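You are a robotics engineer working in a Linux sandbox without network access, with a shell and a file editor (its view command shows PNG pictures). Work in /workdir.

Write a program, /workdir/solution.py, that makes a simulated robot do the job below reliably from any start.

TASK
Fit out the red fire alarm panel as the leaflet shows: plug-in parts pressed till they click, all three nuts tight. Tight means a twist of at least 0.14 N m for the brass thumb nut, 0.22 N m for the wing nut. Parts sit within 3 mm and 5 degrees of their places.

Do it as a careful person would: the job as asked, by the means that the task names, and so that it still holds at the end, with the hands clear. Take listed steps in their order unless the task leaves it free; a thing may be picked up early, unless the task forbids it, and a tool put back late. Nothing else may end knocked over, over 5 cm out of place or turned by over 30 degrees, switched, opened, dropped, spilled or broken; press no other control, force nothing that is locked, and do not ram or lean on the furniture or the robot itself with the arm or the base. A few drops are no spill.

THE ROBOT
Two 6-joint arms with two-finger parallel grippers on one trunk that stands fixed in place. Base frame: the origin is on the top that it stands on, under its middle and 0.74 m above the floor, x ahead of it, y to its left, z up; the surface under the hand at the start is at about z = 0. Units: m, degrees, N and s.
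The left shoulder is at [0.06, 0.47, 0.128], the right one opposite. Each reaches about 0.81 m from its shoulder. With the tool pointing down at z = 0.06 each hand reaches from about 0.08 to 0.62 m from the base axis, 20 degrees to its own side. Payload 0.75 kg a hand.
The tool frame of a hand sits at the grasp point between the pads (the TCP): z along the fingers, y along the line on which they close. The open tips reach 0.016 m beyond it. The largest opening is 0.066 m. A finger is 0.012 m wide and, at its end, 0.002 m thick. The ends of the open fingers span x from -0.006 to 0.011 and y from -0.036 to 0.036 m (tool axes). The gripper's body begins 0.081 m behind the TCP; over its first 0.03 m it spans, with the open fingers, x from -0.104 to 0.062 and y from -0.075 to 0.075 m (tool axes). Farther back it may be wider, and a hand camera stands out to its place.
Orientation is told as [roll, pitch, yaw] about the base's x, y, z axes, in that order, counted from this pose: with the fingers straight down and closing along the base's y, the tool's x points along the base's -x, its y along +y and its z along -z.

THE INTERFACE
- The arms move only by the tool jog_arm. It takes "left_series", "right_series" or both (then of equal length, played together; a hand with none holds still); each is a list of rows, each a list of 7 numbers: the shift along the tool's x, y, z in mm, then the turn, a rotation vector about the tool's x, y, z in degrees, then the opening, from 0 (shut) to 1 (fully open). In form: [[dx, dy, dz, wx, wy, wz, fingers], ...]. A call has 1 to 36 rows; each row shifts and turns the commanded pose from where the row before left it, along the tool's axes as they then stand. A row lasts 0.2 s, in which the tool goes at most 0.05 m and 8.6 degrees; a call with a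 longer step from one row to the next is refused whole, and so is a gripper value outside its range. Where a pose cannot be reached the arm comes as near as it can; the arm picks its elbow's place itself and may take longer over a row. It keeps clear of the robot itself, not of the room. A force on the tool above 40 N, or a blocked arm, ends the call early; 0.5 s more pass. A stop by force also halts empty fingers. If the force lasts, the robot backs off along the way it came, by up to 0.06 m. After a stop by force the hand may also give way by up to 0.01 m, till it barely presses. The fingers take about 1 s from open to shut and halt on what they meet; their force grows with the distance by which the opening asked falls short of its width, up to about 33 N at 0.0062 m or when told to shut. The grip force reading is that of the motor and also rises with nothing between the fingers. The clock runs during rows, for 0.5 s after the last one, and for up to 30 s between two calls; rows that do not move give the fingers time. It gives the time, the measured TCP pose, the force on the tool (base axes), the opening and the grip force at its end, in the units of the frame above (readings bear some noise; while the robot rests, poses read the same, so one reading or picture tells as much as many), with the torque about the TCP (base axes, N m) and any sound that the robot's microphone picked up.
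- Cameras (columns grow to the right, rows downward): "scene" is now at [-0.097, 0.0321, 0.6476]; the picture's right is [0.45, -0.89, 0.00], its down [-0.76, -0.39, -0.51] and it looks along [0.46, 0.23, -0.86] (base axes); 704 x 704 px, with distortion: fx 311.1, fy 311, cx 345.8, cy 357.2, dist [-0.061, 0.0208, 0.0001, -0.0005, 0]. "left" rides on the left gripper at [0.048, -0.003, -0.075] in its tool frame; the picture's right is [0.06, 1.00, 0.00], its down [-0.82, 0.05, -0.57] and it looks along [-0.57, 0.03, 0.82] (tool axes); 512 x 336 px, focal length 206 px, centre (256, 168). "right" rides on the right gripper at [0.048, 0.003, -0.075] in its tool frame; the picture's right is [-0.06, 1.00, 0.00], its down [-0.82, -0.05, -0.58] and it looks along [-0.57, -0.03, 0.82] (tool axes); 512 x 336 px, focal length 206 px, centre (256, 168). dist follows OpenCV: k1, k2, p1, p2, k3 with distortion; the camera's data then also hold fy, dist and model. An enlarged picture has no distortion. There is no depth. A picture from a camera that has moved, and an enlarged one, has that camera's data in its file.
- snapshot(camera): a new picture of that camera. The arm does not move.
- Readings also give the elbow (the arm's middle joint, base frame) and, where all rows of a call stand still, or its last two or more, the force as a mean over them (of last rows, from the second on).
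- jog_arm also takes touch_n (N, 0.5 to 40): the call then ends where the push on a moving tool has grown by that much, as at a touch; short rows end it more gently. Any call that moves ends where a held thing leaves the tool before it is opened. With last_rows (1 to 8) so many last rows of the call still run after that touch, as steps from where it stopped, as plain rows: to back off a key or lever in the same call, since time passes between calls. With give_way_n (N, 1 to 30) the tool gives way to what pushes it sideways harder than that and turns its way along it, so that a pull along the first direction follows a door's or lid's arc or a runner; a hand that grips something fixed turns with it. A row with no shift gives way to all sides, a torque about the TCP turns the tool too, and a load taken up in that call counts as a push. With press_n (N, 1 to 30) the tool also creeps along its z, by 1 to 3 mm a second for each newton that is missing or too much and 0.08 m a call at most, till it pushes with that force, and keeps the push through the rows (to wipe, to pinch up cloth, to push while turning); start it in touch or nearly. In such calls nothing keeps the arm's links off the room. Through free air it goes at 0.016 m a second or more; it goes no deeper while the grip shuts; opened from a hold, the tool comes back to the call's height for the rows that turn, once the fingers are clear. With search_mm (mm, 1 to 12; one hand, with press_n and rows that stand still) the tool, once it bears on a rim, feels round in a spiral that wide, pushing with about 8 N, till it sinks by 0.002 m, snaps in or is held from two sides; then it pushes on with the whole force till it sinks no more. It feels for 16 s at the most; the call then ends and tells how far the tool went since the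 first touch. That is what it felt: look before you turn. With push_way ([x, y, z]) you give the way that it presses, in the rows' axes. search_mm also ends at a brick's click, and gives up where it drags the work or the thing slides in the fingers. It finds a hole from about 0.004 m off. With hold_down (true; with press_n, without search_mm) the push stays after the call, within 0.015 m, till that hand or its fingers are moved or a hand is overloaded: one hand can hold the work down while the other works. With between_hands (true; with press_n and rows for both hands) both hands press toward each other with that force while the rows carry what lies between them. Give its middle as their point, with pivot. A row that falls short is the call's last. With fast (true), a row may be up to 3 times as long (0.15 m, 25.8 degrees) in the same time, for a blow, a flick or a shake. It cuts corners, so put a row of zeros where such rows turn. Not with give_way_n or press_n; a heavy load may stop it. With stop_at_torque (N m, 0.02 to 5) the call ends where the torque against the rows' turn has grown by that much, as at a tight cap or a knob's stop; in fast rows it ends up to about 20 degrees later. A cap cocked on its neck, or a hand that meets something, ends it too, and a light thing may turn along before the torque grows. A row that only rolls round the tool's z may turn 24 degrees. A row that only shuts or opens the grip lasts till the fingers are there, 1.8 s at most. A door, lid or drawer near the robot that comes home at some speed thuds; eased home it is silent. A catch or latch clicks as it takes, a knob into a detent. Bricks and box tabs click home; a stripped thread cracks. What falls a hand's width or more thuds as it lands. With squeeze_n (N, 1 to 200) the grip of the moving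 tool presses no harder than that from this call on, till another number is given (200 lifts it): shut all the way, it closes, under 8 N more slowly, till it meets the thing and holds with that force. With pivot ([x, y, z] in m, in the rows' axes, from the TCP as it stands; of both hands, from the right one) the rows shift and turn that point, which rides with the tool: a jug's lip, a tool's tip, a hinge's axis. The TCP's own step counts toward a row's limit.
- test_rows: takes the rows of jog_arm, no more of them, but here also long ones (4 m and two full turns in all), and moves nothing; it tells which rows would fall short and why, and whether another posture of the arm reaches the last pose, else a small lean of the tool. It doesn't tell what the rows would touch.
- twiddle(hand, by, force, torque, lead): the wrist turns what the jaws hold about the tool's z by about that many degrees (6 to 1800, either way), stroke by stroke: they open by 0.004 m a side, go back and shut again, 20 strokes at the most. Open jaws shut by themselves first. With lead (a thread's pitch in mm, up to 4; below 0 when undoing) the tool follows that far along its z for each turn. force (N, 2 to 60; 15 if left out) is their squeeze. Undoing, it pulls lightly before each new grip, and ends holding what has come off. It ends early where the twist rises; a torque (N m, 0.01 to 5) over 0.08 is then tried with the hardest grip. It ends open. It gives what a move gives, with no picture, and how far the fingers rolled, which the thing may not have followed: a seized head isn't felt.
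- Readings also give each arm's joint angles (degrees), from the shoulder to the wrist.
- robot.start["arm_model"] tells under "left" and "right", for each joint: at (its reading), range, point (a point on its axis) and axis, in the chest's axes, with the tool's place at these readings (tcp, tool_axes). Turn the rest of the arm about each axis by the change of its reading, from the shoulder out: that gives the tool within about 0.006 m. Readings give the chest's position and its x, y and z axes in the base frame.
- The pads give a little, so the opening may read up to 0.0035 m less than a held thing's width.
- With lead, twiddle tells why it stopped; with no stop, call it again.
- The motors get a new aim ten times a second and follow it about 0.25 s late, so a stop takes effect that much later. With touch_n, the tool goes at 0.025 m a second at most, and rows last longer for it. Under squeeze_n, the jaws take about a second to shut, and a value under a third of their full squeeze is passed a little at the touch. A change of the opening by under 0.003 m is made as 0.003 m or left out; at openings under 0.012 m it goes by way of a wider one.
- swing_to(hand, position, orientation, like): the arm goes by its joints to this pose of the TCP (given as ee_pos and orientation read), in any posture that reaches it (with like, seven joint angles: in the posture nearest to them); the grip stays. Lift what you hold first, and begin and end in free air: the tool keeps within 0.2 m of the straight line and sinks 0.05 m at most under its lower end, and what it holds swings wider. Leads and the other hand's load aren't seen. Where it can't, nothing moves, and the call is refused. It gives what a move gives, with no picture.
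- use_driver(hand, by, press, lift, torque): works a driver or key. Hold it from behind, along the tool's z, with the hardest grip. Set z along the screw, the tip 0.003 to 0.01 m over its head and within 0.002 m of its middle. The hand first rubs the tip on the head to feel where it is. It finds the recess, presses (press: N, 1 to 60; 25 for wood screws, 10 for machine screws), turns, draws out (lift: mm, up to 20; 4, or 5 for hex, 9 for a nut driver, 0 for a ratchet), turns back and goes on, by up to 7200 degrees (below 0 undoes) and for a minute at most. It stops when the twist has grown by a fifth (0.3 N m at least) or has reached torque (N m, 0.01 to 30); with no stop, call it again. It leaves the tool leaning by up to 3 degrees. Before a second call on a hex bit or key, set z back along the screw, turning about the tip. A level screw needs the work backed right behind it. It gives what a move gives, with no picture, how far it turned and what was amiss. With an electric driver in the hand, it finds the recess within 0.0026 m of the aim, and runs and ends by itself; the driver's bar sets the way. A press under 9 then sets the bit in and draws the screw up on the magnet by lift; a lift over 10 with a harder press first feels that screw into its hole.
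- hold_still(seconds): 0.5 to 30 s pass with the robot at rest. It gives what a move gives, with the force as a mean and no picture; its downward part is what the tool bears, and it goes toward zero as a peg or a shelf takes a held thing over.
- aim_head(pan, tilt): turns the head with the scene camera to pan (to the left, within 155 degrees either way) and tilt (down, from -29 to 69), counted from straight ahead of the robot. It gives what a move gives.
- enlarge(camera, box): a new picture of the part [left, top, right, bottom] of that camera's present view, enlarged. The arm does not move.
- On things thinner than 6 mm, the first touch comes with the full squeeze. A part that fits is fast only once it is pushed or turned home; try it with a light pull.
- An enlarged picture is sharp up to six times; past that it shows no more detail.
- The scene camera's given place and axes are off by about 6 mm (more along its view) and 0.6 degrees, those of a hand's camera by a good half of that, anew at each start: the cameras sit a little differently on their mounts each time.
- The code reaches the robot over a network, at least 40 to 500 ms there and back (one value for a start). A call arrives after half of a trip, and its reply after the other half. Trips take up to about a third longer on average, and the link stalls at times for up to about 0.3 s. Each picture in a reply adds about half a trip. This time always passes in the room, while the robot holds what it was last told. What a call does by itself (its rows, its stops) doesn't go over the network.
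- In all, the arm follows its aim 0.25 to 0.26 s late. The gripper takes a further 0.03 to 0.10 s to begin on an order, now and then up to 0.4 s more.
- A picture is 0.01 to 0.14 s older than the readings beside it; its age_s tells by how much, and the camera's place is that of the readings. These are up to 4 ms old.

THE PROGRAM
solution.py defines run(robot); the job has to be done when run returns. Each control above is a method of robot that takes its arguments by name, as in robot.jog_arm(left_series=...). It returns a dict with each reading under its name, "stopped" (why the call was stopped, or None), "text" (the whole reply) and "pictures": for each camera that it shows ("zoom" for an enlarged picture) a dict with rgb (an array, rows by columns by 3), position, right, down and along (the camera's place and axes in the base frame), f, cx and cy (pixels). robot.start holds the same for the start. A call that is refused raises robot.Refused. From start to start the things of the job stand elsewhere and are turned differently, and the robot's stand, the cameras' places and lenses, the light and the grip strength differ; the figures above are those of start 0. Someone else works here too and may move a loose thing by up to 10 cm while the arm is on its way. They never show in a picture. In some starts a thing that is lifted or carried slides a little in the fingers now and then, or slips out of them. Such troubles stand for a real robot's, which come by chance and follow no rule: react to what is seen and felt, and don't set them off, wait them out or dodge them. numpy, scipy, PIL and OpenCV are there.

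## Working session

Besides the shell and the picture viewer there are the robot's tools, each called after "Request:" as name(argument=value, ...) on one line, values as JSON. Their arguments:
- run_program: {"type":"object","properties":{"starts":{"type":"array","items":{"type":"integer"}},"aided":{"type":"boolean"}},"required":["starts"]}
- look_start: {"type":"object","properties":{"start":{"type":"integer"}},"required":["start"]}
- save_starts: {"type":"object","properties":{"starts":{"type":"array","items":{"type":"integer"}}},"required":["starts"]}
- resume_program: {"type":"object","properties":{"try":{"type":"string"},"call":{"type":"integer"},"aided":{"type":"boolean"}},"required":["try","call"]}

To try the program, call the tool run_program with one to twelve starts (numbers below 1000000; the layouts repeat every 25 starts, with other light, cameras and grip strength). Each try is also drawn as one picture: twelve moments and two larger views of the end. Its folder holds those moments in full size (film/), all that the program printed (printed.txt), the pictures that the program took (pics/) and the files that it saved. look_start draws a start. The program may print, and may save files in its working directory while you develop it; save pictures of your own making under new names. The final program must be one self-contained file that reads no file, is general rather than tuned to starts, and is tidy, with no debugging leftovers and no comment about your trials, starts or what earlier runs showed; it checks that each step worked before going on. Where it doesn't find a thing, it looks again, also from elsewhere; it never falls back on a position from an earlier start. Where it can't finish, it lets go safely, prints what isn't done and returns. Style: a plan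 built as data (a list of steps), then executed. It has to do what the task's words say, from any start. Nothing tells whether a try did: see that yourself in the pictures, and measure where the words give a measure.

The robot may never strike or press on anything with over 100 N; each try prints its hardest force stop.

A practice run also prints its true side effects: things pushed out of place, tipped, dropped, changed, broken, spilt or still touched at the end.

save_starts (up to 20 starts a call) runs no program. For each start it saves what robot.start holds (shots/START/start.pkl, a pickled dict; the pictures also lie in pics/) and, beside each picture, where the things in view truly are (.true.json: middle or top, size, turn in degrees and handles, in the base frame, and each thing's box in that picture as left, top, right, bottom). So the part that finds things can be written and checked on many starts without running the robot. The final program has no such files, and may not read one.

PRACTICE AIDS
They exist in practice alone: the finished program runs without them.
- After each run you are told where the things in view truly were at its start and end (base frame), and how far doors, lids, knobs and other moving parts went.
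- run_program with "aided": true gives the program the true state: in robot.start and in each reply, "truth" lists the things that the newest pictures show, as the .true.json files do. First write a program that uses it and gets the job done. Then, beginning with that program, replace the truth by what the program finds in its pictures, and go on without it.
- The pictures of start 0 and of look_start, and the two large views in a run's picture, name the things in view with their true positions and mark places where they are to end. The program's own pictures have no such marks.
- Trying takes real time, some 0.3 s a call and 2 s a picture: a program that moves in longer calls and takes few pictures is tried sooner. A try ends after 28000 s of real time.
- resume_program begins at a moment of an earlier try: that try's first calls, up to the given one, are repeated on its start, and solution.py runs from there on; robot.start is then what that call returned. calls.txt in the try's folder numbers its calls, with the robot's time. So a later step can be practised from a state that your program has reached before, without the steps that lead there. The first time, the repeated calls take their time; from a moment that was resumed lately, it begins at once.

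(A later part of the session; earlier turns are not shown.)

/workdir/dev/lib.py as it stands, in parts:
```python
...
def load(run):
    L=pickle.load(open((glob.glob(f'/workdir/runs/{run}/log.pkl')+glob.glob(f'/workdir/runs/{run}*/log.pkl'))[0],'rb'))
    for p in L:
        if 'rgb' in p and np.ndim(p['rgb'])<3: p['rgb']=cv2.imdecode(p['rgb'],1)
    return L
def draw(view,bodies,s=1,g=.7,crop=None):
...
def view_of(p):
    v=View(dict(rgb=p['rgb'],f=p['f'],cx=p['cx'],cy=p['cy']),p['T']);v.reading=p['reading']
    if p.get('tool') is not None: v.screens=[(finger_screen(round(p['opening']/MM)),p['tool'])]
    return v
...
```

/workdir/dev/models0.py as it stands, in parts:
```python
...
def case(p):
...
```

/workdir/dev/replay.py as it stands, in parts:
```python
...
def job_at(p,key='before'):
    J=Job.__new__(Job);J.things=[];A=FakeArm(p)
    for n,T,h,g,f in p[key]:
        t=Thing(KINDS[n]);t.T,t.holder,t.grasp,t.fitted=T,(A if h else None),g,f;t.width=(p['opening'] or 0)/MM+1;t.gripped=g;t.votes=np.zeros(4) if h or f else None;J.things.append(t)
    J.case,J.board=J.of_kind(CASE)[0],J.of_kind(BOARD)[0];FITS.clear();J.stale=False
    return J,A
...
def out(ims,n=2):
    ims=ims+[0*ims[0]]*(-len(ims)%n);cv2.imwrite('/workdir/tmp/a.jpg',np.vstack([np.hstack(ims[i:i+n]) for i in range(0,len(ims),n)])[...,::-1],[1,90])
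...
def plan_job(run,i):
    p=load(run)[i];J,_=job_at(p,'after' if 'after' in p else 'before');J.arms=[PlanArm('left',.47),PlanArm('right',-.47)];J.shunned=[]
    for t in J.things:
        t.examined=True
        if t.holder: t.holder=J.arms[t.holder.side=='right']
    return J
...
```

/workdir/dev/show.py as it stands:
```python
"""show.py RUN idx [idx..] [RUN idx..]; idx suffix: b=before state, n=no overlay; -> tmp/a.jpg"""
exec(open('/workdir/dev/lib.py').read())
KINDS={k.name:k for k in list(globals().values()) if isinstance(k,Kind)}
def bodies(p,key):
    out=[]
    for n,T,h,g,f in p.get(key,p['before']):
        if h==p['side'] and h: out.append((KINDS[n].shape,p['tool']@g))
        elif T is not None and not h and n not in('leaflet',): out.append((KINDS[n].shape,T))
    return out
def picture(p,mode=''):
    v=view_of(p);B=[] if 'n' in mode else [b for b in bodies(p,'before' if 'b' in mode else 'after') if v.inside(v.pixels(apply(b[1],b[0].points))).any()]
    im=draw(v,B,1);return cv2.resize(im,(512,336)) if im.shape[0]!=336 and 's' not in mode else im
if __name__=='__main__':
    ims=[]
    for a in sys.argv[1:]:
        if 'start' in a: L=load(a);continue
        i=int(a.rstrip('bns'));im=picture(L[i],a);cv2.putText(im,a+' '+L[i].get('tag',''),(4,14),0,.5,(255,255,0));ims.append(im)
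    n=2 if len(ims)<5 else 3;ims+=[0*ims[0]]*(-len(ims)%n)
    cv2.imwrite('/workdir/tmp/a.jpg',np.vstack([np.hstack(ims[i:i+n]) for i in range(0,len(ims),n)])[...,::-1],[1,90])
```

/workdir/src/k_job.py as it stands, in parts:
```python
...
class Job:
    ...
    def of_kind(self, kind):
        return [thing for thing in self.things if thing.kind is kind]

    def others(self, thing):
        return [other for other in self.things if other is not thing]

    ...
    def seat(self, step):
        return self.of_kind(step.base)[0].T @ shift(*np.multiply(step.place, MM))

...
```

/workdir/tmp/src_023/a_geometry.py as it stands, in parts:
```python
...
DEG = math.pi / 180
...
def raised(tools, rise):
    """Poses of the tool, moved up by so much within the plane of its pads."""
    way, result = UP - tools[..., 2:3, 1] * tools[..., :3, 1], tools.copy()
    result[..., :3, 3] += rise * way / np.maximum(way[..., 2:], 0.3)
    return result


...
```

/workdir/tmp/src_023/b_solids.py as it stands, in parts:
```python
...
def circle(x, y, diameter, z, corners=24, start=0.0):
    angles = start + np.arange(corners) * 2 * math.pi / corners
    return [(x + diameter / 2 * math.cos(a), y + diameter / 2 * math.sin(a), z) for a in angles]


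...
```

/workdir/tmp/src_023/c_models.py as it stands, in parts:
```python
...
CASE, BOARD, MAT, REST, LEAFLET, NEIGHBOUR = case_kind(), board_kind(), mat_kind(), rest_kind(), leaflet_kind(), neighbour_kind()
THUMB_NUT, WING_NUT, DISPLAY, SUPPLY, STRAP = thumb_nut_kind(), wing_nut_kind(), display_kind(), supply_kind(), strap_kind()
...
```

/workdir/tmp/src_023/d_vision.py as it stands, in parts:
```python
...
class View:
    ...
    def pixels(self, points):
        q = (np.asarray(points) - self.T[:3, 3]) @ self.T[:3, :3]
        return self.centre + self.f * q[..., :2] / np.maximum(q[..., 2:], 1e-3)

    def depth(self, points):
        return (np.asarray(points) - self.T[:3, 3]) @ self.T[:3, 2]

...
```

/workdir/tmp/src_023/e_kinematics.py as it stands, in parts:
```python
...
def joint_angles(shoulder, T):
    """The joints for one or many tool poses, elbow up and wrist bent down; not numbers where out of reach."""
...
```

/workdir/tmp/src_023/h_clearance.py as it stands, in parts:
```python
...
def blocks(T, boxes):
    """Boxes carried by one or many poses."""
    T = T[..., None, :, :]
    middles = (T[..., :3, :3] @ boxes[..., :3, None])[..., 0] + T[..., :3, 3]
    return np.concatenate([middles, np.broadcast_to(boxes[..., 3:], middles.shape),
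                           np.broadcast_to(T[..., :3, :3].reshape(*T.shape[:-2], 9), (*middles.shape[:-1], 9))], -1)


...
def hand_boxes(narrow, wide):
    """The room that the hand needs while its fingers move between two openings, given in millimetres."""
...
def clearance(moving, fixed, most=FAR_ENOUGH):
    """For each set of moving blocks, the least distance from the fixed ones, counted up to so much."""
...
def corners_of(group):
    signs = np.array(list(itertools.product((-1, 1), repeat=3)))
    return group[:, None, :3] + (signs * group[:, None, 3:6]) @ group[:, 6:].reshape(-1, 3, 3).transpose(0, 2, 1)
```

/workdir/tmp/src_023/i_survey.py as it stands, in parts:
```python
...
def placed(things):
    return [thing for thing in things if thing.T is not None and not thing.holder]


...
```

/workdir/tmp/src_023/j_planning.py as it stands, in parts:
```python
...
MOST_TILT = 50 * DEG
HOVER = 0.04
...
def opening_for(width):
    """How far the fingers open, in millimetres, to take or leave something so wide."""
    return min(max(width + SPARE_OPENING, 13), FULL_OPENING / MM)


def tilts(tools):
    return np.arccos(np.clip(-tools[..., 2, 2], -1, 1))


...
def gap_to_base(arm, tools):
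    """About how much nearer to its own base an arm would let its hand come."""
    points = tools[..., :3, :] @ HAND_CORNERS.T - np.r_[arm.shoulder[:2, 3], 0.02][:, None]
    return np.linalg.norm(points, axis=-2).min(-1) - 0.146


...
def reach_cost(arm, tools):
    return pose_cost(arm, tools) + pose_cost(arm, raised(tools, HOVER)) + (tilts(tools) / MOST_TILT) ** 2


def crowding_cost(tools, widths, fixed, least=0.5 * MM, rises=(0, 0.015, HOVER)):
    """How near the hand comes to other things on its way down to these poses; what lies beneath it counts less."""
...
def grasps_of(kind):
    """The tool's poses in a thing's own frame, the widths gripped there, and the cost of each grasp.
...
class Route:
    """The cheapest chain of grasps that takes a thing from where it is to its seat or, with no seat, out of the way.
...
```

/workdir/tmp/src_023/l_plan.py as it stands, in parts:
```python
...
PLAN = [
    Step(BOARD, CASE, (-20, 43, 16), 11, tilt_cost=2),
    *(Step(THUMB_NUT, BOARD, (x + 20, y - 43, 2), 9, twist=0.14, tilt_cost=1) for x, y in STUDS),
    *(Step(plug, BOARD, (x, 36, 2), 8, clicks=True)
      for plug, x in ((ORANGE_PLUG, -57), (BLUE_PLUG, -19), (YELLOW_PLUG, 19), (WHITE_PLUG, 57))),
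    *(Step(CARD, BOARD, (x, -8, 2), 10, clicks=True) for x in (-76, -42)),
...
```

View /workdir/runs/023_start42/film.png

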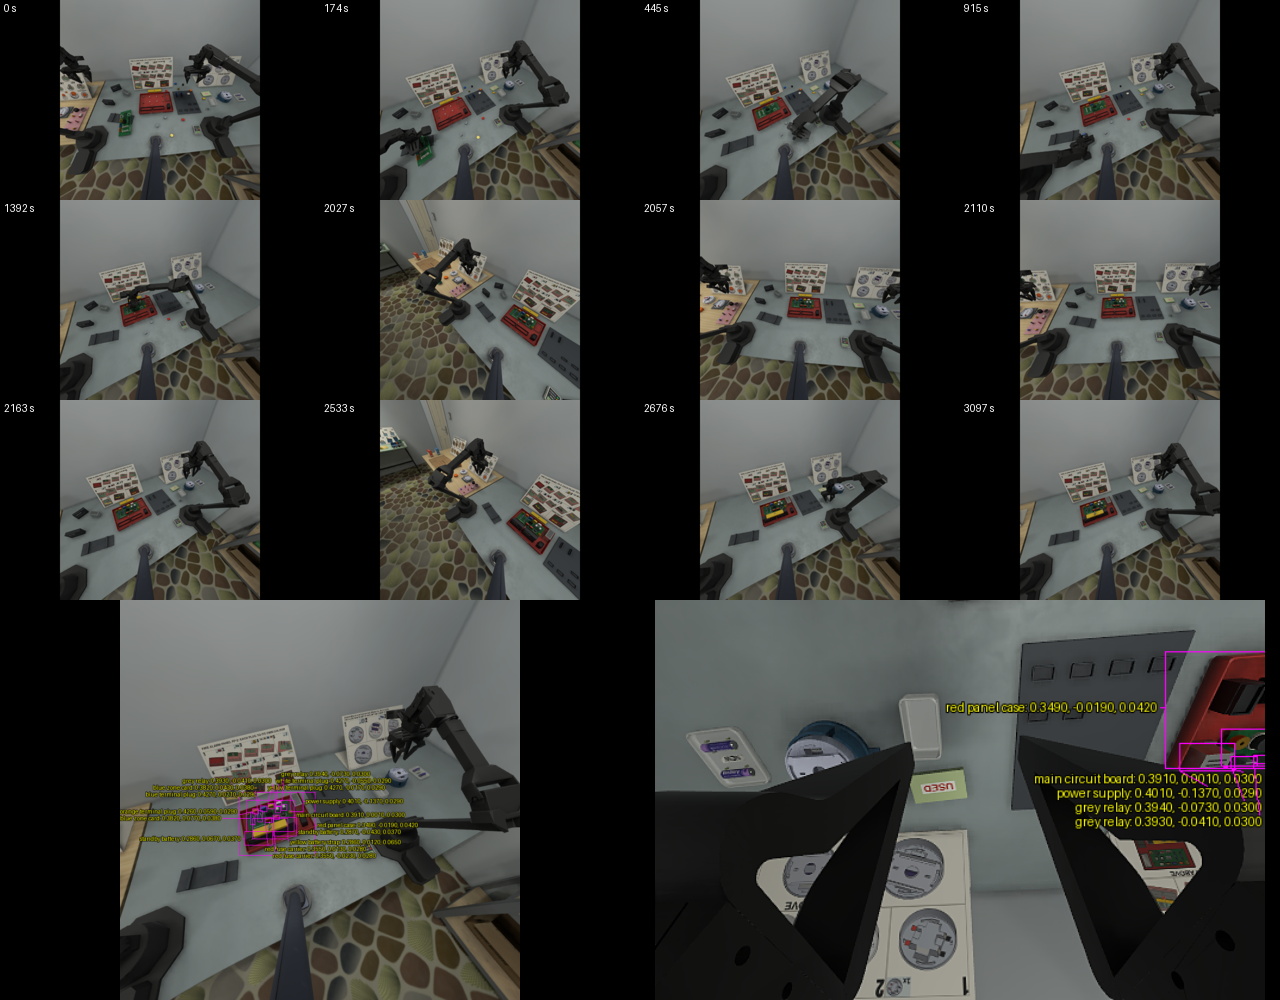

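```bash
cd /workdir; grep -n "ROBOT_BLOCKS =" -A6 src/*.py | cut -c1-200; cat > tmp/t51.py <<'E'
exec(open('/workdir/dev/replay.py').read())
J=plan_job('023_start42',252);t=J.of_kind(DISPLAY)[0];print(t.T)
for askew in (False,True):
    R=Route(J.arms,J.things,t,J.seat(PLAN[14]),5,askew);print(R.cost,len(R.tools))
arm=J.arms[1];tools,widths,c=grasps_of(DISPLAY);W=t.T@tools;ok=tilts(W)<75*DEG
for T,w in zip(W[ok],widths[ok]):
    q=joint_angles(arm.shoulder,T);q2=joint_angles(arm.shoulder,raised(T,HOVER))
    if np.isfinite(q).all() and q[2]<156*DEG: print(w,'z',T[:3,2].round(2),'p',(T[:3,3]*1000).round(),(q/DEG).round(),(q2/DEG).round()[2],'gap',round(gap_to_base(arm,T)*1000),round(gap_to_base(arm,raised(T,HOVER))*1000),'crowd',crowding_cost(T[None],np.array([w]),R.fixed).round(1),round(float(reach_cost(arm,T)),1))
E
python3 tmp/t51.py | awk 'NR<8||NR%3==0' | cut -c1-170 | head -70; awk '/^STEP 14/{p=1} /^STEP 15/{p=0} p' runs/021_start17/trace.txt | grep -v "swing" | cut -c1-230 | head -20
```

```text
src/i_survey.py:7:ROBOT_BLOCKS = blocks(np.eye(4), spans([span(5, 0, 100, 100, 0, 15), span(-20, 0, 100, 66, 0, 250)]
src/i_survey.py-8-                                       + [span(60, y, *size) for y in (-470, 470)
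src/i_survey.py-9-                                          for size in ((204, 130, 0, 12), (130, 204, 0, 12), (124, 124, 0, 100))]))
src/i_survey.py-10-
src/i_survey.py-11-
src/i_survey.py-12-class Thing:
src/i_survey.py-13-    """One thing on the bench. T is its pose, or None while that is not known.
[[ 0.086 -0.996 -0.004  0.067]
 [ 0.996  0.086  0.001 -0.32 ]
 [-0.001 -0.004  1.    -0.   ]
 [ 0.     0.     0.     1.   ]]
inf 808
inf 808
48 z [-0.96  0.08 -0.26] p [  79. -321.   22.] [  32.   27.  142.   36.   84. -173.] 143.0 gap -27 -18 crowd [inf] inf
48 z [-0.96  0.08 -0.26] p [  81. -322.   22.] [  32.   27.  141.   35.   84. -173.] 142.0 gap -26 -17 crowd [inf] inf
48 z [ 0.86 -0.08 -0.5 ] p [  55. -319.   26.] [137.  14. 144. -33.  78. 167.] 143.0 gap -23 -12 crowd [inf] inf
48 z [-0.86  0.07 -0.5 ] p [  79. -321.   26.] [  35.   13.  146.   35.   76. -166.] 145.0 gap -26 -14 crowd [inf] inf
48 z [ 0.71 -0.06 -0.7 ] p [  58. -320.   29.] [131.   1. 149. -31.  70. 158.] 146.0 gap -24 -10 crowd [0.] inf
48 z [-0.7   0.06 -0.71] p [  75. -321.   29.] [  41.   -1.  150.   33.   69. -157.] 148.0 gap -26 -12 crowd [1.] inf
48 z [ 0.5  -0.04 -0.86] p [  62. -320.   30.] [122. -12. 153. -27.  62. 144.] 149.0 gap -24 -10 crowd [0.] inf
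48 z [-0.49  0.04 -0.87] p [  71. -321.   30.] [  52.  -14.  154.   29.   61. -142.] 150.0 gap -26 -11 crowd [1.] inf
48 z [ 0.26 -0.02 -0.96] p [  67. -320.   31.] [106. -22. 155. -18.  54. 123.] 151.0 gap -25 -9 crowd [0.] inf
48 z [ 0.26 -0.02 -0.96] p [  59. -320.   26.] [109. -20. 155. -18.  53. -55.] 151.0 gap -25 -11 crowd [0.1] inf
48 z [-0.49  0.04 -0.87] p [  77. -321.   23.] [ 50. -12. 154.  28.  59.  36.] 150.0 gap -27 -14 crowd [1.] inf
48 z [ 0.5  -0.04 -0.86] p [  56. -319.   23.] [123. -10. 152. -27.  60. -34.] 149.0 gap -25 -12 crowd [0.] inf
48 z [-0.7   0.06 -0.71] p [  79. -321.   20.] [ 41.   2. 150.  33.  67.  22.] 148.0 gap -27 -16 crowd [1.] inf
48 z [ 0.71 -0.06 -0.7 ] p [  54. -319.   20.] [132.   3. 148. -31.  68. -21.] 146.0 gap -24 -13 crowd [0.2] inf
48 z [-0.86  0.07 -0.5 ] p [  81. -322.   17.] [ 35.  15. 146.  35.  75.  12.] 145.0 gap -27 -18 crowd [inf] inf
48 z [ 0.86 -0.08 -0.5 ] p [  53. -319.   17.] [137.  17. 144. -33.  76. -12.] 143.0 gap -23 -15 crowd [inf] inf
48 z [-0.96  0.08 -0.26] p [  81. -322.   13.] [ 32.  29. 141.  36.  83.   6.] 142.0 gap -26 -20 crowd [inf] inf
48 z [-0.96  0.08 -0.26] p [  97. -323.   22.] [  30.   28.  139.   33.   86. -172.] 140.0 gap -21 -13 crowd [inf] inf
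48 z [ 0.86 -0.08 -0.5 ] p [  75. -321.   24.] [134.  13. 147. -36.  76. 167.] 147.0 gap -27 -16 crowd [inf] inf
48 z [-0.86  0.07 -0.5 ] p [  94. -323.   24.] [  33.   15.  144.   33.   78. -166.] 143.0 gap -22 -12 crowd [inf] inf
48 z [ 0.71 -0.06 -0.7 ] p [  78. -321.   27.] [127.  -1. 151. -35.  68. 157.] 149.0 gap -27 -14 crowd [0.1] inf
48 z [-0.7   0.06 -0.71] p [  91. -322.   27.] [  38.    1.  148.   31.   69. -158.] 146.0 gap -23 -10 crowd [1.] inf
48 z [ 0.5  -0.04 -0.86] p [  82. -322.   28.] [117. -14. 155. -30.  60. 142.] 151.0 gap -27 -12 crowd [0.1] inf
48 z [-0.49  0.04 -0.87] p [  88. -322.   28.] [  48.  -11.  152.   27.   61. -145.] 149.0 gap -24 -10 crowd [1.] inf
48 z [-0.25  0.02 -0.97] p [  84. -322.   28.] [  63.  -21.  155.   17.   53. -124.] 151.0 gap -25 -10 crowd [1.] inf
48 z [-0.25  0.02 -0.97] p [  92. -323.   26.] [ 60. -20. 155.  17.  53.  54.] 150.0 gap -24 -10 crowd [1.] inf
48 z [-0.49  0.04 -0.87] p [  95. -323.   24.] [ 46. -10. 152.  26.  60.  33.] 148.0 gap -23 -10 crowd [1.] inf
48 z [ 0.5  -0.04 -0.86] p [  74. -321.   23.] [119. -12. 154. -29.  59. -36.] 151.0 gap -27 -14 crowd [0.1] inf
48 z [-0.7   0.06 -0.71] p [  97. -323.   21.] [ 37.   3. 148.  31.  69.  21.] 146.0 gap -22 -11 crowd [inf] inf
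48 z [ 0.71 -0.06 -0.7 ] p [  72. -321.   20.] [129.   1. 151. -34.  67. -22.] 149.0 gap -27 -16 crowd [0.2] inf
48 z [-0.86  0.07 -0.5 ] p [  98. -323.   17.] [ 32.  17. 143.  32.  77.  13.] 143.0 gap -22 -13 crowd [inf] inf
48 z [ 0.86 -0.08 -0.5 ] p [  71. -321.   17.] [135.  15. 146. -36.  75. -12.] 146.0 gap -28 -19 crowd [inf] inf
48 z [-0.96  0.08 -0.26] p [  99. -323.   13.] [ 29.  30. 138.  33.  85.   7.] 139.0 gap -21 -15 crowd [inf] inf
48 z [-0.96  0.08 -0.26] p [  61. -320.   22.] [  35.   26.  144.   38.   82. -174.] 146.0 gap -29 -20 crowd [inf] inf
48 z [ 0.86 -0.08 -0.5 ] p [  39. -318.   24.] [139.  16. 141. -31.  79. 167.] 141.0 gap -18 -8 crowd [inf] inf
48 z [-0.86  0.07 -0.5 ] p [  58. -320.   24.] [  39.   12.  149.   38.   74. -167.] 149.0 gap -28 -17 crowd [inf] inf
48 z [ 0.71 -0.06 -0.7 ] p [  42. -318.   26.] [134.   3. 146. -30.  71. 159.] 144.0 gap -19 -7 crowd [0.] inf
48 z [-0.7   0.06 -0.71] p [  55. -319.   26.] [  46.   -2.  153.   36.   66. -156.] 151.0 gap -27 -14 crowd [1.] inf
48 z [ 0.5  -0.04 -0.86] p [  46. -319.   28.] [126. -10. 151. -26.  62. 147.] 147.0 gap -21 -7 crowd [0.] inf
48 z [-0.49  0.04 -0.87] p [  52. -319.   28.] [  58.  -15.  156.   31.   58. -139.] 152.0 gap -26 -12 crowd [1.] inf
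48 z [ 0.26 -0.02 -0.96] p [  49. -319.   28.] [112. -20. 154. -17.  54. 128.] 150.0 gap -23 -8 crowd [0.] inf
48 z [ 0.26 -0.02 -0.96] p [  41. -318.   26.] [114. -19. 154. -16.  54. -50.] 150.0 gap -21 -7 crowd [0.] inf
48 z [-0.49  0.04 -0.87] p [  59. -320.   23.] [ 55. -13. 156.  31.  58.  39.] 152.0 gap -27 -14 crowd [1.] inf
48 z [ 0.5  -0.04 -0.86] p [  38. -318.   23.] [127.  -8. 150. -25.  61. -31.] 147.0 gap -19 -7 crowd [0.] inf
48 z [-0.7   0.06 -0.71] p [  61. -320.   20.] [ 44.  -0. 153.  36.  65.  23.] 150.0 gap -28 -17 crowd [inf] inf
48 z [ 0.71 -0.06 -0.7 ] p [  36. -318.   20.] [135.   5. 146. -29.  70. -20.] 144.0 gap -18 -8 crowd [0.1] inf
48 z [-0.86  0.07 -0.5 ] p [  63. -320.   17.] [ 38.  14. 149.  38.  73.  12.] 148.0 gap -29 -20 crowd [inf] inf
48 z [ 0.86 -0.08 -0.5 ] p [  35. -318.   17.] [140.  18. 141. -31.  78. -13.] 140.0 gap -17 -9 crowd [inf] inf
48 z [-0.96  0.08 -0.26] p [  63. -320.   13.] [ 34.  29. 144.  38.  81.   5.] 145.0 gap -29 -23 crowd [inf] inf
STEP 14 display 0.01673s
 route display r station  cost 12.0 w=48 cpu 227
 * examine
   1680s r n=15 d=[-302.5 -264.5   60.3] err=[ 0.4  1.8  0.8  0.4 -0.1  0.4] F=[-0.2 11.3 -0.6]   
  sight #255 [0.88, 0.88, 0.88, 0.86] [ 3.2  2.  -1.1  0.2  0.4 -0.2] at [  66.5 -321.7   11.3] low 0.2
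 route display r station  cost 12.0 w=48 cpu 228
 * pick
   !! None [('right hand out of reach, approached as far as the arm can', "row 8 (row 8: the arm would meet the robot's body; short by 0.007 m and 7.0 degrees)")] [  38.8 -311.    81.6] [122.3  -7.3 138.  -20.1  83.5 -20.1]
   1684s r n=11 d=[-16.8 -26.3 -62.4] err=[  2.9   8.1  20.8   4.7   5.6 -23. ] F=[0.1 1.9 5.3]   
TROUBLE the right arm was stopped: None #255 [0.88, 0.88, 0.88, 0.86]
 * recover
   1686s r n=1 d=[-0.1 -0.1 -0.1] err=[-0.1 -0.1 -0.1 -0.   0.  -0. ] F=[-2.2  2.9 -0.4]   
   1688s r n=5 d=[-0.6  0.1 30.1] err=[-0.6  0.1  0.1 -0.   0.2  0.1] F=[ 0.8 -0.7 -9.8]   
 route display r station  cost 12.0 w=48 cpu 230
 * pick
   !! None [('right hand out of reach, approached as far as the arm can', "row 3 (row 3: the arm would meet the robot's body; short by 0.009 m and 5.0 degrees)")] [  35.5 -313.8   81.2] [129.3  -7.  139.9 -24.1  83.8 -24.2]
   1690s r n=5 d=[ -2.6  -2.8 -30.4] err=[ -0.5   5.2  20.4   2.    2.5 -10.3] F=[-1.3  1.3  6.2]   
TROUBLE the right arm was stopped: None #255 [0.88, 0.88, 0.88, 0.86]
 * recover
   1692s r n=1 d=[-0.1 -0.3 -0.2] err=[-0.1 -0.3 -0.2 -0.   0.   0.1] F=[-2.4  2.7 -1.5]   
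```

```bash
cd /workdir; sed -n '/^def display_kind/,/^CASE, BOARD/p' src/c_models.py; grep -h -A3 '"display\|display' shots/*/pics/000_scene.true.json 2>/dev/null | head -3 | cut -c1-300; cat > tmp/t52.py <<'E'
exec(open('/workdir/dev/replay.py').read())
for i in (373,385):
    J=plan_job('023_start42',i);t=J.of_kind(STRAP)[0]
    R=Route(J.arms,J.things,t,J.seat(PLAN[18]),1);print(i,R.cost,R.first_costs.min(1),R.seat_costs.min(1))
    print([(x.kind.name,(x.middle*1000).round()) for x in placed(J.things) if not x.fitted and x is not t])
    tools,widths,c=grasps_of(STRAP);W=t.T@tools;ok=(tilts(W)<MOST_TILT)&np.isfinite(np.min([reach_cost(a,W) for a in J.arms],0))
    for x in placed(J.others(t)):
        g=np.array([np.min([clearance(blocks(raised(T[None],z),hand_boxes(w,opening_for(w))),x.blocks) for z in(0,.015,.04)]) for T,w in zip(W[ok],widths[ok])])
        if g.min()<.003: print('  ',x.kind.name,np.sort(g*1000).round(1)[::-1][:12])
E
python3 tmp/t52.py;  awk '/^STEP 19/{p=1} p' runs/023_start42/trace.txt | grep -v "swing\| n=" | cut -c1-200 | sed -n 14,50p
```

```text
def display_kind():
    solids = box(0, 0, 48.2, 64, 8, 22, WHITE, 0.6) + box(0, 0, 43.3, 59.2, 21, 22.1, (45, 45, 47), **TOP_RIM)
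    solids += box(0, 19.1, 37.1, 14.6, 21, 22.2, (130, 180, 125), **TOP_RIM) + box(0, -32, 40, 0.4, 12, 20, GREEN)
    for y, colour in ((2.4, (200, 55, 50)), (-8.9, YELLOW), (-20.2, (50, 170, 85))):
        solids += rod(-14.1, y, 7.4, 21, 22.2, colour, corners=10, **TOP_RIM)
    solids += box(0, 0, 22, 34, 0, 8, BLACK, **UNLINED)
    return Kind("display", solids, (-0.2, 0, 0.02, 0.7), [span(0, 0, 48, 64, 8, 22), span(0, 0, 22, 34, 0, 8)], spacing=2.0,
                rests=(UPRIGHT, ON_HEAD, ON_FRONT, ON_FRONT.T, ON_SIDE, ON_SIDE.T),
                grips=((0, 48, ((0, 0, 14), (0, -18, 14), (0, 18, 14))), (2, 14, [(x, y, 15) for x in (-17, 17) for y in (-24, 24)])))


def supply_kind():
    solids = box(0, 0, 37.8, 79.8, 0, 46.2, (130, 132, 132), 0.5)
    for i in range(-4, 5):
        solids += box(0, 7.5 * i, 26, 2.8, 45, 46.3, (50, 50, 50), **TOP_RIM)
    return Kind("power supply", solids, (-0.1, -0.03, 0, 0.5), turns=2, rests=(UPRIGHT, ON_SIDE, ON_FRONT, ON_HEAD), spacing=2.5,
                grips=((0, 38, ((0, 0, 29), (0, -20, 29), (0, 20, 29))), (2, 46, ((0, 0, 23),))))


def strap_kind():
    solids = box(0, 0, 140, 32.6, 9, 12, YELLOW, 0.4) + rod(0, 0, 7.4, 11, 12.05, (40, 35, 15), corners=12, **TOP_RIM)
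    solids += box(0, -14.8, 140, 3, 0, 9, YELLOW, 0.4) + box(0, 14.8, 140, 3, 0, 9, YELLOW, 0.4)
    return Kind("strap", solids, (-0.04, 0.17, 0.94, 0.3), turns=2, rests=(UPRIGHT, ON_FRONT, ON_HEAD, ON_SIDE), spacing=2.0,
                grips=((1, 33, [(x, 0, 6) for x in (-55, -28, 0, 28, 55)]), (2, 12, [(x, 11, 6) for x in (-60, -30, 0, 30, 60)])))


CASE, BOARD, MAT, REST, LEAFLET, NEIGHBOUR = case_kind(), board_kind(), mat_kind(), rest_kind(), leaflet_kind(), neighbour_kind()
373 inf [inf inf] [0.687 0.882]
[('neighbour', array([ 417., -549.,   10.])), ('leaflet', array([576.,  -9.,  55.])), ('mat', array([ 350., -312.,    7.])), ('board rest', array([220., 292.,   5.])), ('display', array([ 271., -231.,    1.])), ('wing nut', array([ 246., -493.,    6.]))]
   case [7.5 7.5 6.1 6.  6.  4.6 4.6 4.5 3.1 2.9 2.8 2.8]
   leaflet [-0.1 -0.2 -0.4 -0.8 -1.  -1.1 -5.3 -5.4 -5.4 -5.8 -6.  -6. ]
   power supply [12. 12. 12. 12. 12. 12. 12. 12. 12. 12. 12. 12.]
   blue plug [12. 12. 12. 12. 12. 12. 12. 12. 12. 12. 12. 12.]
   orange plug [12. 12. 12. 12. 12. 12. 12. 12. 12. 12. 12. 12.]
385 4.008441360841446 [  inf 2.451] [0.687 0.882]
[('neighbour', array([ 417., -548.,   10.])), ('leaflet', array([576.,  -8.,  54.])), ('mat', array([ 350., -312.,    7.])), ('board rest', array([220., 292.,   5.])), ('display', array([ 240., -383.,    9.])), ('wing nut', array([ 246., -494.,    6.]))]
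   case [7.1 7.  6.1 6.  6.  4.6 4.6 4.6 3.1 2.2 2.2 2.1]
   leaflet [ 3.7  3.6  3.4  2.9  2.7  2.5 -1.4 -1.7 -2.2 -2.7 -3.  -3.1]
   power supply [12. 12. 12. 12. 12. 12. 12. 12. 12. 12. 12. 12.]
   blue plug [12. 12. 12. 12. 12. 12. 12. 12. 12. 12. 12. 12.]
   orange plug [12. 12. 12. 12. 12. 12. 12. 12. 12. 12. 12. 12.]
  let go [ 0.   0.  -1.3 -0.  -0.1 -0.1]
   grip 42 -> 42.8 0.1 moved [-0.   0.2  0.2  0.  -0.  -0.1] 
 route wing nut l seat  cost inf w=35.5 cpu 365
 * examine
  sight #401 [0.6, 0.59, 0.6, 0.46] [ 0.6  4.  -3.1  2.1  2.5 -1.5] at [ 246.  -488.2    6.1] low -2.0
 route wing nut r station  cost 9.0 w=35.5 cpu 368
 * pick
  sight #402 [0.55, 0.55, 0.55, 0.52] [ 0.1 -0.3  1.5 -0.8 -3.1  1.4] at [ 246.1 -488.5    7.5] low -0.1
  sight #403 [0.48, 0.5, 0.49] [  0.3  -0.4  -1.9 -10.1   1.    0.1] at [ 246.4 -489.     5.7] low -1.9
 route wing nut r station  cost 19.4 w=35.5 cpu 371
 * pick
  sight #404 [0.66, 0.66, 0.66] [-0.1 -0.3 -1.8 -2.2  1.5 -0.7] at [ 246.3 -489.3    3.9] low -3.7
  sight #405 [0.6] [ 0.   0.1  1.5 -4.5 -0.1  0.5] at [ 246.3 -489.2    5.4] low -2.1
TROUBLE the fingers did not get round the wing nut #405 [0.6]
 * recover
 route wing nut r station  cost 22.5 w=35.5 cpu 373
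 * pick
  sight #406 [0.61, 0.61, 0.6] [ 0.6 -0.   1.  -0.2  0.6 -0.5] at [ 246.9 -489.2    6.4] low -1.2
  sight #407 [0.56, 0.56, 0.56] [ 0.1 -0.   0.2  0.1  0.1 -0.3] at [ 247.  -489.2    6.5] low -1.0
   grip 0 -> 34.3 29.0 moved [ 0.1  0.2 -0.3  0.1 -0.1 -0. ] 
  held #408 [0.56] [ 0.1  0.  -0.4 -0.8 -0.3  0.9] o=34.3
 route wing nut r station  cost 13.7 w=35.5 cpu 375
 * set_down
  held #409 [0.55, 0.45, 0.44, 0.44, 0.44, 0.44] [ 0.1 -0.  -0.1  0.2  0.2 -0.2] o=34.3
  let go [ 0.   0.  -0.5  0.2 -0.1  0. ]
   grip 42 -> 41.8 0.0 moved [ 2.2 -0.4  0.2  0.  -0.5 -0. ] 
 route wing nut r station  cost 7.8 w=35.5 cpu 377
 * examine
  sight #411 [0.6, 0.6, 0.6] [ 0.6  0.8 -0.7 -0.5  0.3 -0.2] at [ 160.6 -159.2    5.4] low -0.7
 route wing nut r station  cost 8.1 w=35.5 cpu 379
 * pick
  sight #412 [0.54, 0.54, 0.54] [ 0.2 -0.8 -0.1 -0.5 -0.9  0.2] at [ 160.8 -160.     5.4] low -0.8
  sight #413 [0.47, 0.47, 0.47] [ 0.   0.2 -0.2  0.3 -0.4  0.2] at [ 160.8 -159.8    5.2] low -1.0
   grip 0 -> 34.7 29.4 moved [-0.3  0.2  0.1  0.   0.  -0.1] 
  held #414 [0.53, 0.43, 0.42, 0.42, 0.43, 0.43] [ 0.4 -0.  -0.7  0.3 -1.3  0.7] o=34.7
 route wing nut r station  cost 4.9 w=35.5 cpu 381
 * set_down
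```

```bash
cd /workdir; sed -n '/^def leaflet_kind/,/^def neighbour_kind/p' src/c_models.py; cat > tmp/t53.py <<'E'
exec(open('/workdir/dev/replay.py').read())
ims=[]
for run,idx in (('023_start42',(372,373,384,386)),):
    L=load(run)
    for i in idx:
        p=L[i];J,A=job_at(p,'after' if 'after' in p else 'before');v=view_of(p);lf=J.of_kind(LEAFLET)[0]
        im=draw(v,[lf.body,J.of_kind(STRAP)[0].body,J.case.body],1.5)
        for c in corners_of(lf.blocks).reshape(-1,3):
            if v.depth(c)>.02: cv2.circle(im,tuple(int(x) for x in v.pixels(c)*1.5),4,(255,0,0),-1)
        ims.append(cv2.resize(im,(768,504)));print(lf.T[:3,3]*1000,np.degrees(np.arctan2(lf.T[1,0],lf.T[0,0])))
out(ims)
E
python3 tmp/t53.py
```

```text
def leaflet_kind():
    """The lower part of the sheet, with its two pictures of the finished panel."""
    def strip(x, width, sides):
        return Solid(oblong(x, 1.5, width, 3, 1), oblong(x, 55.5, width, 3, 101), (190, 190, 185), rims=(True, False), sides=sides)

    solids = [strip(0, 340, False), strip(-190, 40, (0,)), strip(190, 40, (1,))]
    for picture in (((73, 12), (166.5, 12), (166.5, 81), (73, 81)), ((-97, 31), (-4, 11.5), (14, 69.5), (-79, 88.5))):
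        solids.append(Solid(*([(u, 0.475 * v + y, 0.88 * v + 1) for u, v in picture] for y in (1, -0.2)), (100, 30, 30), **TOP_RIM))
    return Kind("leaflet", solids, (0.25, 0.06, 0.08, 0.2), stand_hull(0, 0, 430), spacing=3.0)


def neighbour_kind():
[546.917  -9.438   3.56 ] -87.79611057305233
[547.615  -9.707   3.634] -88.39206642084629
[546.775  -9.372   3.692] -87.90062820677826
[548.031  -8.763   3.139] -88.04488532898098
```

View /workdir/tmp/a.jpg

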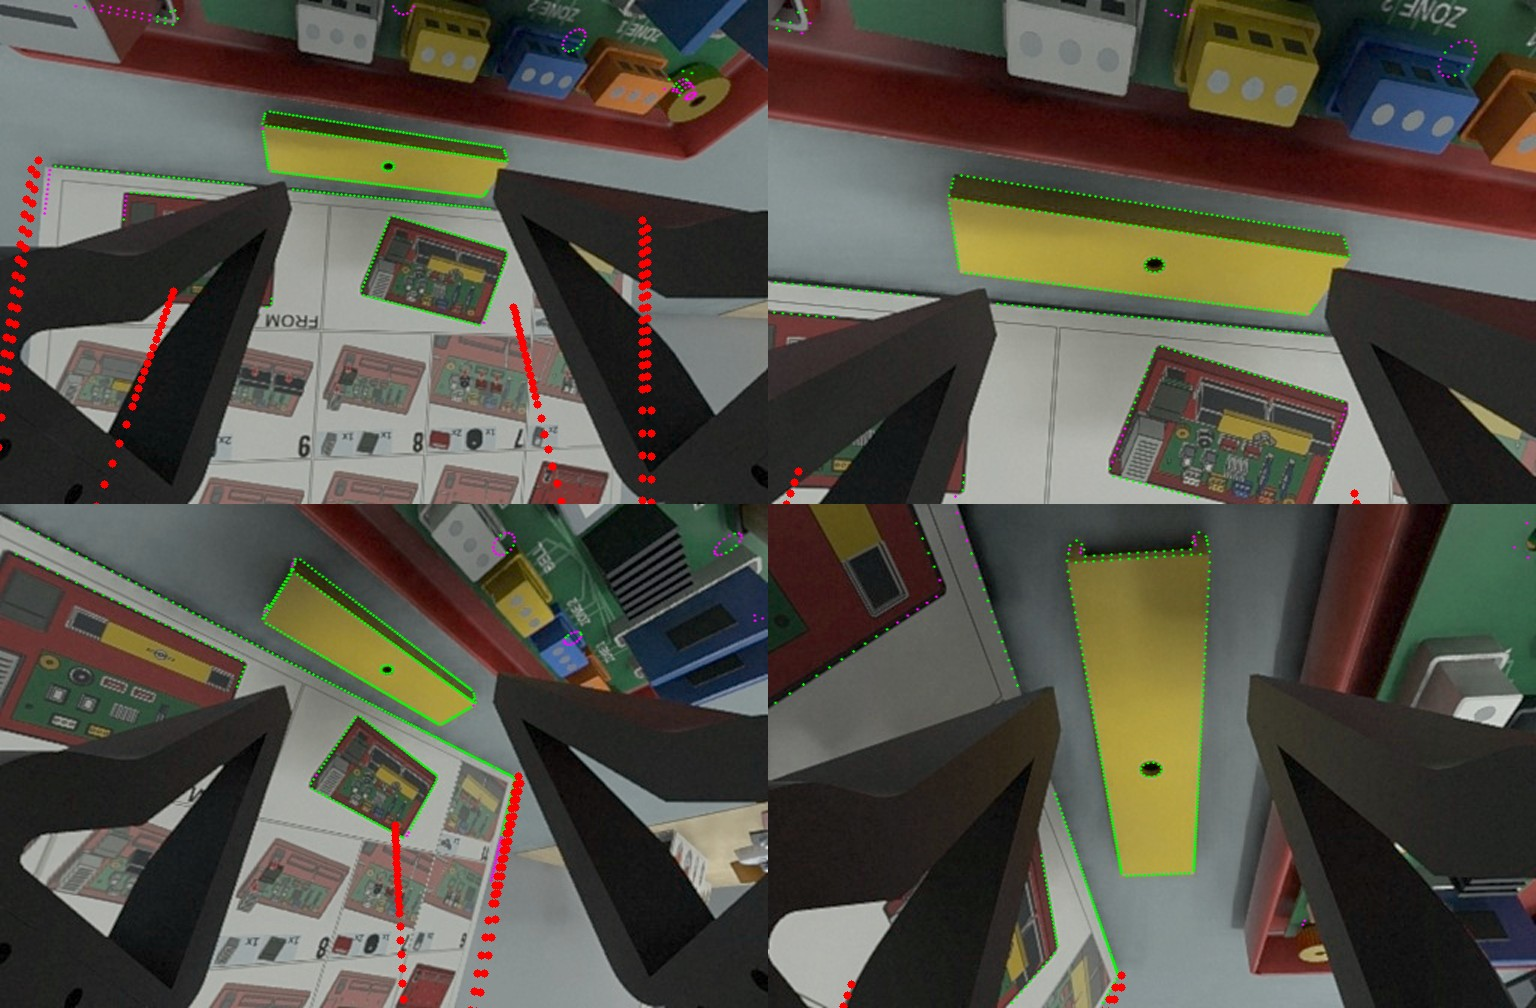

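```bash
cd /workdir; sed -n '/^def stand_hull/,/^def /p' src/c_models.py; awk '/^STEP 16/{p=1} /^STEP 19/{p=0} p' runs/023_start43/trace.txt | grep -v "swing\| n=" | cut -c1-180 | head -120 | grep -B7 -A3 "TROUBLE\|felt" | head -90
```

```text
def stand_hull(x, y, width):
    """Steps that cover a leaflet stand whose lower edge is at x, y; it leans back towards +y."""
    return [(x - width / 2, x + width / 2, y + 0.51 * low - 2, y + 200, low, high)
            for low, high in itertools.pairwise((*range(0, 120, 8), *range(120, 271, 15)))]


def leaflet_kind():
  held #269 [0.71] [-0.2 -0.2  0.2  0.1 -0.6  0.1] o=24.4
  panel #269 [(0.8, 136), (0.0, 0)] [-0.1  0.1  0.1 -0.  -0.  -0. ]
  held #270 [0.69] [-0.  -0.   0.2  0.1 -0.1  0. ] o=24.4
  entered h -0.8 tilt 15
  let go [ 0.  -0.3 -0.8 -0.   0.3  0.1]
   grip 32 -> 31.4 0.0 moved [-1.6 -0.8 -0.8 -0.2  0.3  0. ] 
  panel #271 [(0.78, 140), (0.8, 77)] [-0.   0.2 -0.   0.  -0.   0. ]
TROUBLE the battery is not in its seat #271 [0.76]
 * recover
 route battery r seat  cost 0.6 w=25 cpu 211
 * examine
--
 route strap l seat  cost 1.2 w=33 cpu 215
 * insert
  held #280 [0.8] [ 0.7  0.2 -1.  -0.8  0.2  0.2] o=32.6
  panel #280 [(0.68, 161), (0.68, 21)] [ 0.3  0.9 -0.2  0.  -0.1 -0.2]
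  held #281 [0.77] [-0.  -0.   0.  -0.  -0.1  0. ] o=32.6
  panel #281 [(0.68, 295), (0.61, 45)] [-0.3 -0.2  0.  -0.  -0.1 -0. ]
   !! stopped in row 2 (left hand): it sank and bears again, or is held from two sides; the commanded pose is now the measured one [] [285.9  66.4  81.2] [-53.4  11.6 109.9 -30.2  
   felt [ -0.2  -1.  -12.2  -0.3  -0.2  -0.1] ('stopped in row 2 (left hand): it sank and bears again, or is held from two sides; the commanded pose is now the measured one', array
  held #282 [0.82] [ -7.4   0.4 -11.7   0.4 -13.5  -0.7] o=32.6
TROUBLE the strap did not enter its seat #282 [0.82]
 * recover
   grip 0 -> 32.6 33.5 moved [ 0.   0.  -0.   0.1  0.   0. ] 
 route strap l seat  cost 0.7 w=33 cpu 216
 * insert
  held #283 [0.79] [-0.2 -0.  -0.1 -0.5 -0.3  0.3] o=32.6
  panel #283 [(0.67, 168), (0.65, 28)] [-0.2  0.5 -0.5 -0.  -0.   0.2]
  held #284 [0.74] [-0.1  0.1 -0.2 -0.2 -0.2 -0. ] o=32.6
  panel #284 [(0.67, 314), (0.64, 56)] [ 0.1 -0.2 -0.1 -0.1 -0.1 -0. ]
  held #285 [0.75] [ -4.5   0.1 -14.    0.4 -13.9  -0.2] o=32.6
TROUBLE the strap did not enter its seat #285 [0.75]
 * recover
   grip 0 -> 32.6 32.8 moved [ 0.1  0.1 -0.   0.  -0.   0.1] 
 route strap l seat  cost 0.4 w=33 cpu 218
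 * insert
  held #286 [0.69] [ 0.1 -0.  -0.1  0.1 -0.2  0. ] o=32.6
  panel #286 [(0.63, 170), (0.65, 34)] [-0.3 -0.7 -0.2 -0.  -0.   0.1]
  held #287 [0.73] [ 0.1 -0.  -0.1  0.   0.3  0.1] o=32.6
  panel #287 [(0.62, 316), (0.66, 65)] [-0.1 -0.1 -0.1 -0.  -0.1  0. ]
  held #288 [0.68] [-0.8 -0.  -8.2 -0.  -7.5  0. ] o=32.6
TROUBLE the strap did not enter its seat #288 [0.68]
 * recover
   grip 0 -> 32.6 32.9 moved [ 0.4  0.1 -0.1  0.  -0.1  0. ] 
 route strap l station  cost 4.5 w=33 cpu 220
--
 route strap l seat  cost 0.7 w=33 cpu 222
 * insert
  held #295 [0.77] [-0.2 -0.1  0.   0.3  0.8  0.1] o=32.6
  panel #295 [(0.61, 185), (0.71, 18)] [-0.   0.4 -0.5 -0.   0.   0.1]
  held #296 [0.78] [-0.5  0.1 -0.5 -0.3 -0.9 -0. ] o=32.6
  panel #296 [(0.63, 340), (0.72, 37)] [ 0.  -0.4 -0.1 -0.1  0.  -0. ]
   !! stopped in row 2 (left hand): it sank and bears again, or is held from two sides; the commanded pose is now the measured one [] [286.3   9.6  78. ] [-64.1  34.5  67.7   0.4  
   felt [  0.5   3.5 -15.8  -0.1  -0.1  -0.3] ('stopped in row 2 (left hand): it sank and bears again, or is held from two sides; the commanded pose is now the measured one', array
  held #297 [0.81] [ 0.7 -0.  -0.1  0.2  0.  -0.1] o=32.6
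  entered h 1.9 tilt 1
  let go [ 0.5  3.3  1.9 -0.2 -0.1 -0.2]
```

```bash
cd /workdir; grep -v "swing\| n=" runs/023_start37/trace.txt | grep -B8 -A1 "TROUBLE the relay" | cut -c1-170; for k in 24 40; do grep -B5 -A3 "TROUBLE" runs/023_start$k/trace.txt | cut -c1-240; done
```

```text
 route relay l seat  cost 0.3 w=20 cpu 93
 * insert
  held #161 [0.65] [ 0.1  0.  -0.1 -0.1 -0.2  0.1] o=18.9
   marks [35. 35.  0.  0.] [41. 41.  0.  0.] 
  panel #161 [(0.62, 468)] [ 0.3  1.   0.5 -0.3 -0.   0.1]
  held #162 [0.66] [ 0.  -0.1 -0.1  0.1 -0.2  0.1] o=18.9
  panel #162 [(0.61, 881)] [-0.1 -0.   0.  -0.2 -0.1 -0. ]
  held #163 [0.73] [ 0.2 -0.  -0.7 -0.  -0.2 -0.4] o=18.9
TROUBLE the relay did not enter its seat #163 [0.73]
 * recover
--
 route relay l seat  cost 0.4 w=20 cpu 94
 * insert
  held #164 [0.64] [-0.2  0.1  0.6 -0.1  0.2  0.3] o=18.9
   marks [41. 41.  0.  0.] [46. 46.  0.  0.] 
  panel #164 [(0.66, 511)] [-0.2  0.   0.1  0.  -0.   0. ]
  held #165 [0.67] [-0.  -0.   0.1  0.  -0.   0.2] o=18.9
  panel #165 [(0.63, 910)] [-0.   0.1 -0.1 -0.   0.  -0. ]
  held #166 [0.7] [-0.  -0.  -0.2 -0.  -0.2 -0.3] o=18.9
TROUBLE the relay did not enter its seat #166 [0.7]
 * recover
--
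 route relay l seat  cost 0.3 w=20 cpu 95
 * insert
  held #167 [0.58] [-0.1  0.1  0.5 -0.1  0.4  0.1] o=18.9
   marks [46. 46.  0.  0.] [49. 49.  0.  0.] 
  panel #167 [(0.65, 476)] [-0.1 -0.3 -0.2 -0.   0.  -0.2]
  held #168 [0.66] [ 0.  -0.  -0.2  0.1 -0.1  0.2] o=18.9
  panel #168 [(0.59, 883)] [ 0.1  0.1  0.  -0.1  0.   0.1]
  held #169 [0.7] [ 0.1 -0.  -0.5 -0.1 -0.3 -0.3] o=18.9
TROUBLE the relay did not enter its seat #169 [0.7]
 * recover
   marks None [  0.  -9.  -9. -18.] 
 route blue plug r station  cost 19.3 w=21 cpu 58
 * pick
   !! None [('right hand out of reach, approached as far as the arm can', "row 11 (row 11: the arm would meet the robot's body; short by 0.005 m and 7.0 degrees)")] [ 175.4 -359.9   74.5] [ 42.1  -9.2 136.5   1.6  79.7  64.4]
   834s r n=17 d=[ 15.  -37.8 -36.3] err=[ -3.6  19.2  16.5 -26.6 -15.4 -31. ] F=[1.4 2.9 5.6]   
TROUBLE the right arm was stopped: None #96 [0.67, 0.66, 0.67, 0.56]
 * recover
   835s swing moved [ 0.  -0.2 -0.2] bias was [0. 0. 0. 0. 0. 0.] 
   836s r n=1 d=[ 0.1 -0.1 -0.1] err=[ 0.1 -0.1 -0.1  0.  -0.  -0. ] F=[ 0.9  0.6 -2.1]   
   marks None [ 8. -1.  0. -9.] FLIP
 route white plug r station  cost 28.8 w=21 cpu 79
 * pick
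   !! None [('right hand out of reach, approached as far as the arm can', "row 10 (row 10: the arm would meet the robot's body; short by 0.003 m and 4.0 degrees)")] [  90.  -328.2   71.7] [ 74.8 -10.9 138.9   2.3  79.5  61.5]
   912s r n=15 d=[ 42.5 -25.9 -34.9] err=[-12.5  10.   12.3 -11.8 -22.9 -19.9] F=[-0.4  0.9  6.5]   
TROUBLE the right arm was stopped: None #128 [0.69, 0.69, 0.68, 0.52]
 * recover
   913s swing moved [ 0.1  0.  -0.4] bias was [0. 0. 0. 0. 0. 0.] 
   914s r n=1 d=[ 0.2  0.1 -0.3] err=[ 0.2  0.1 -0.3  0.  -0.  -0. ] F=[ 0.3  0.5 -4.2]   
```

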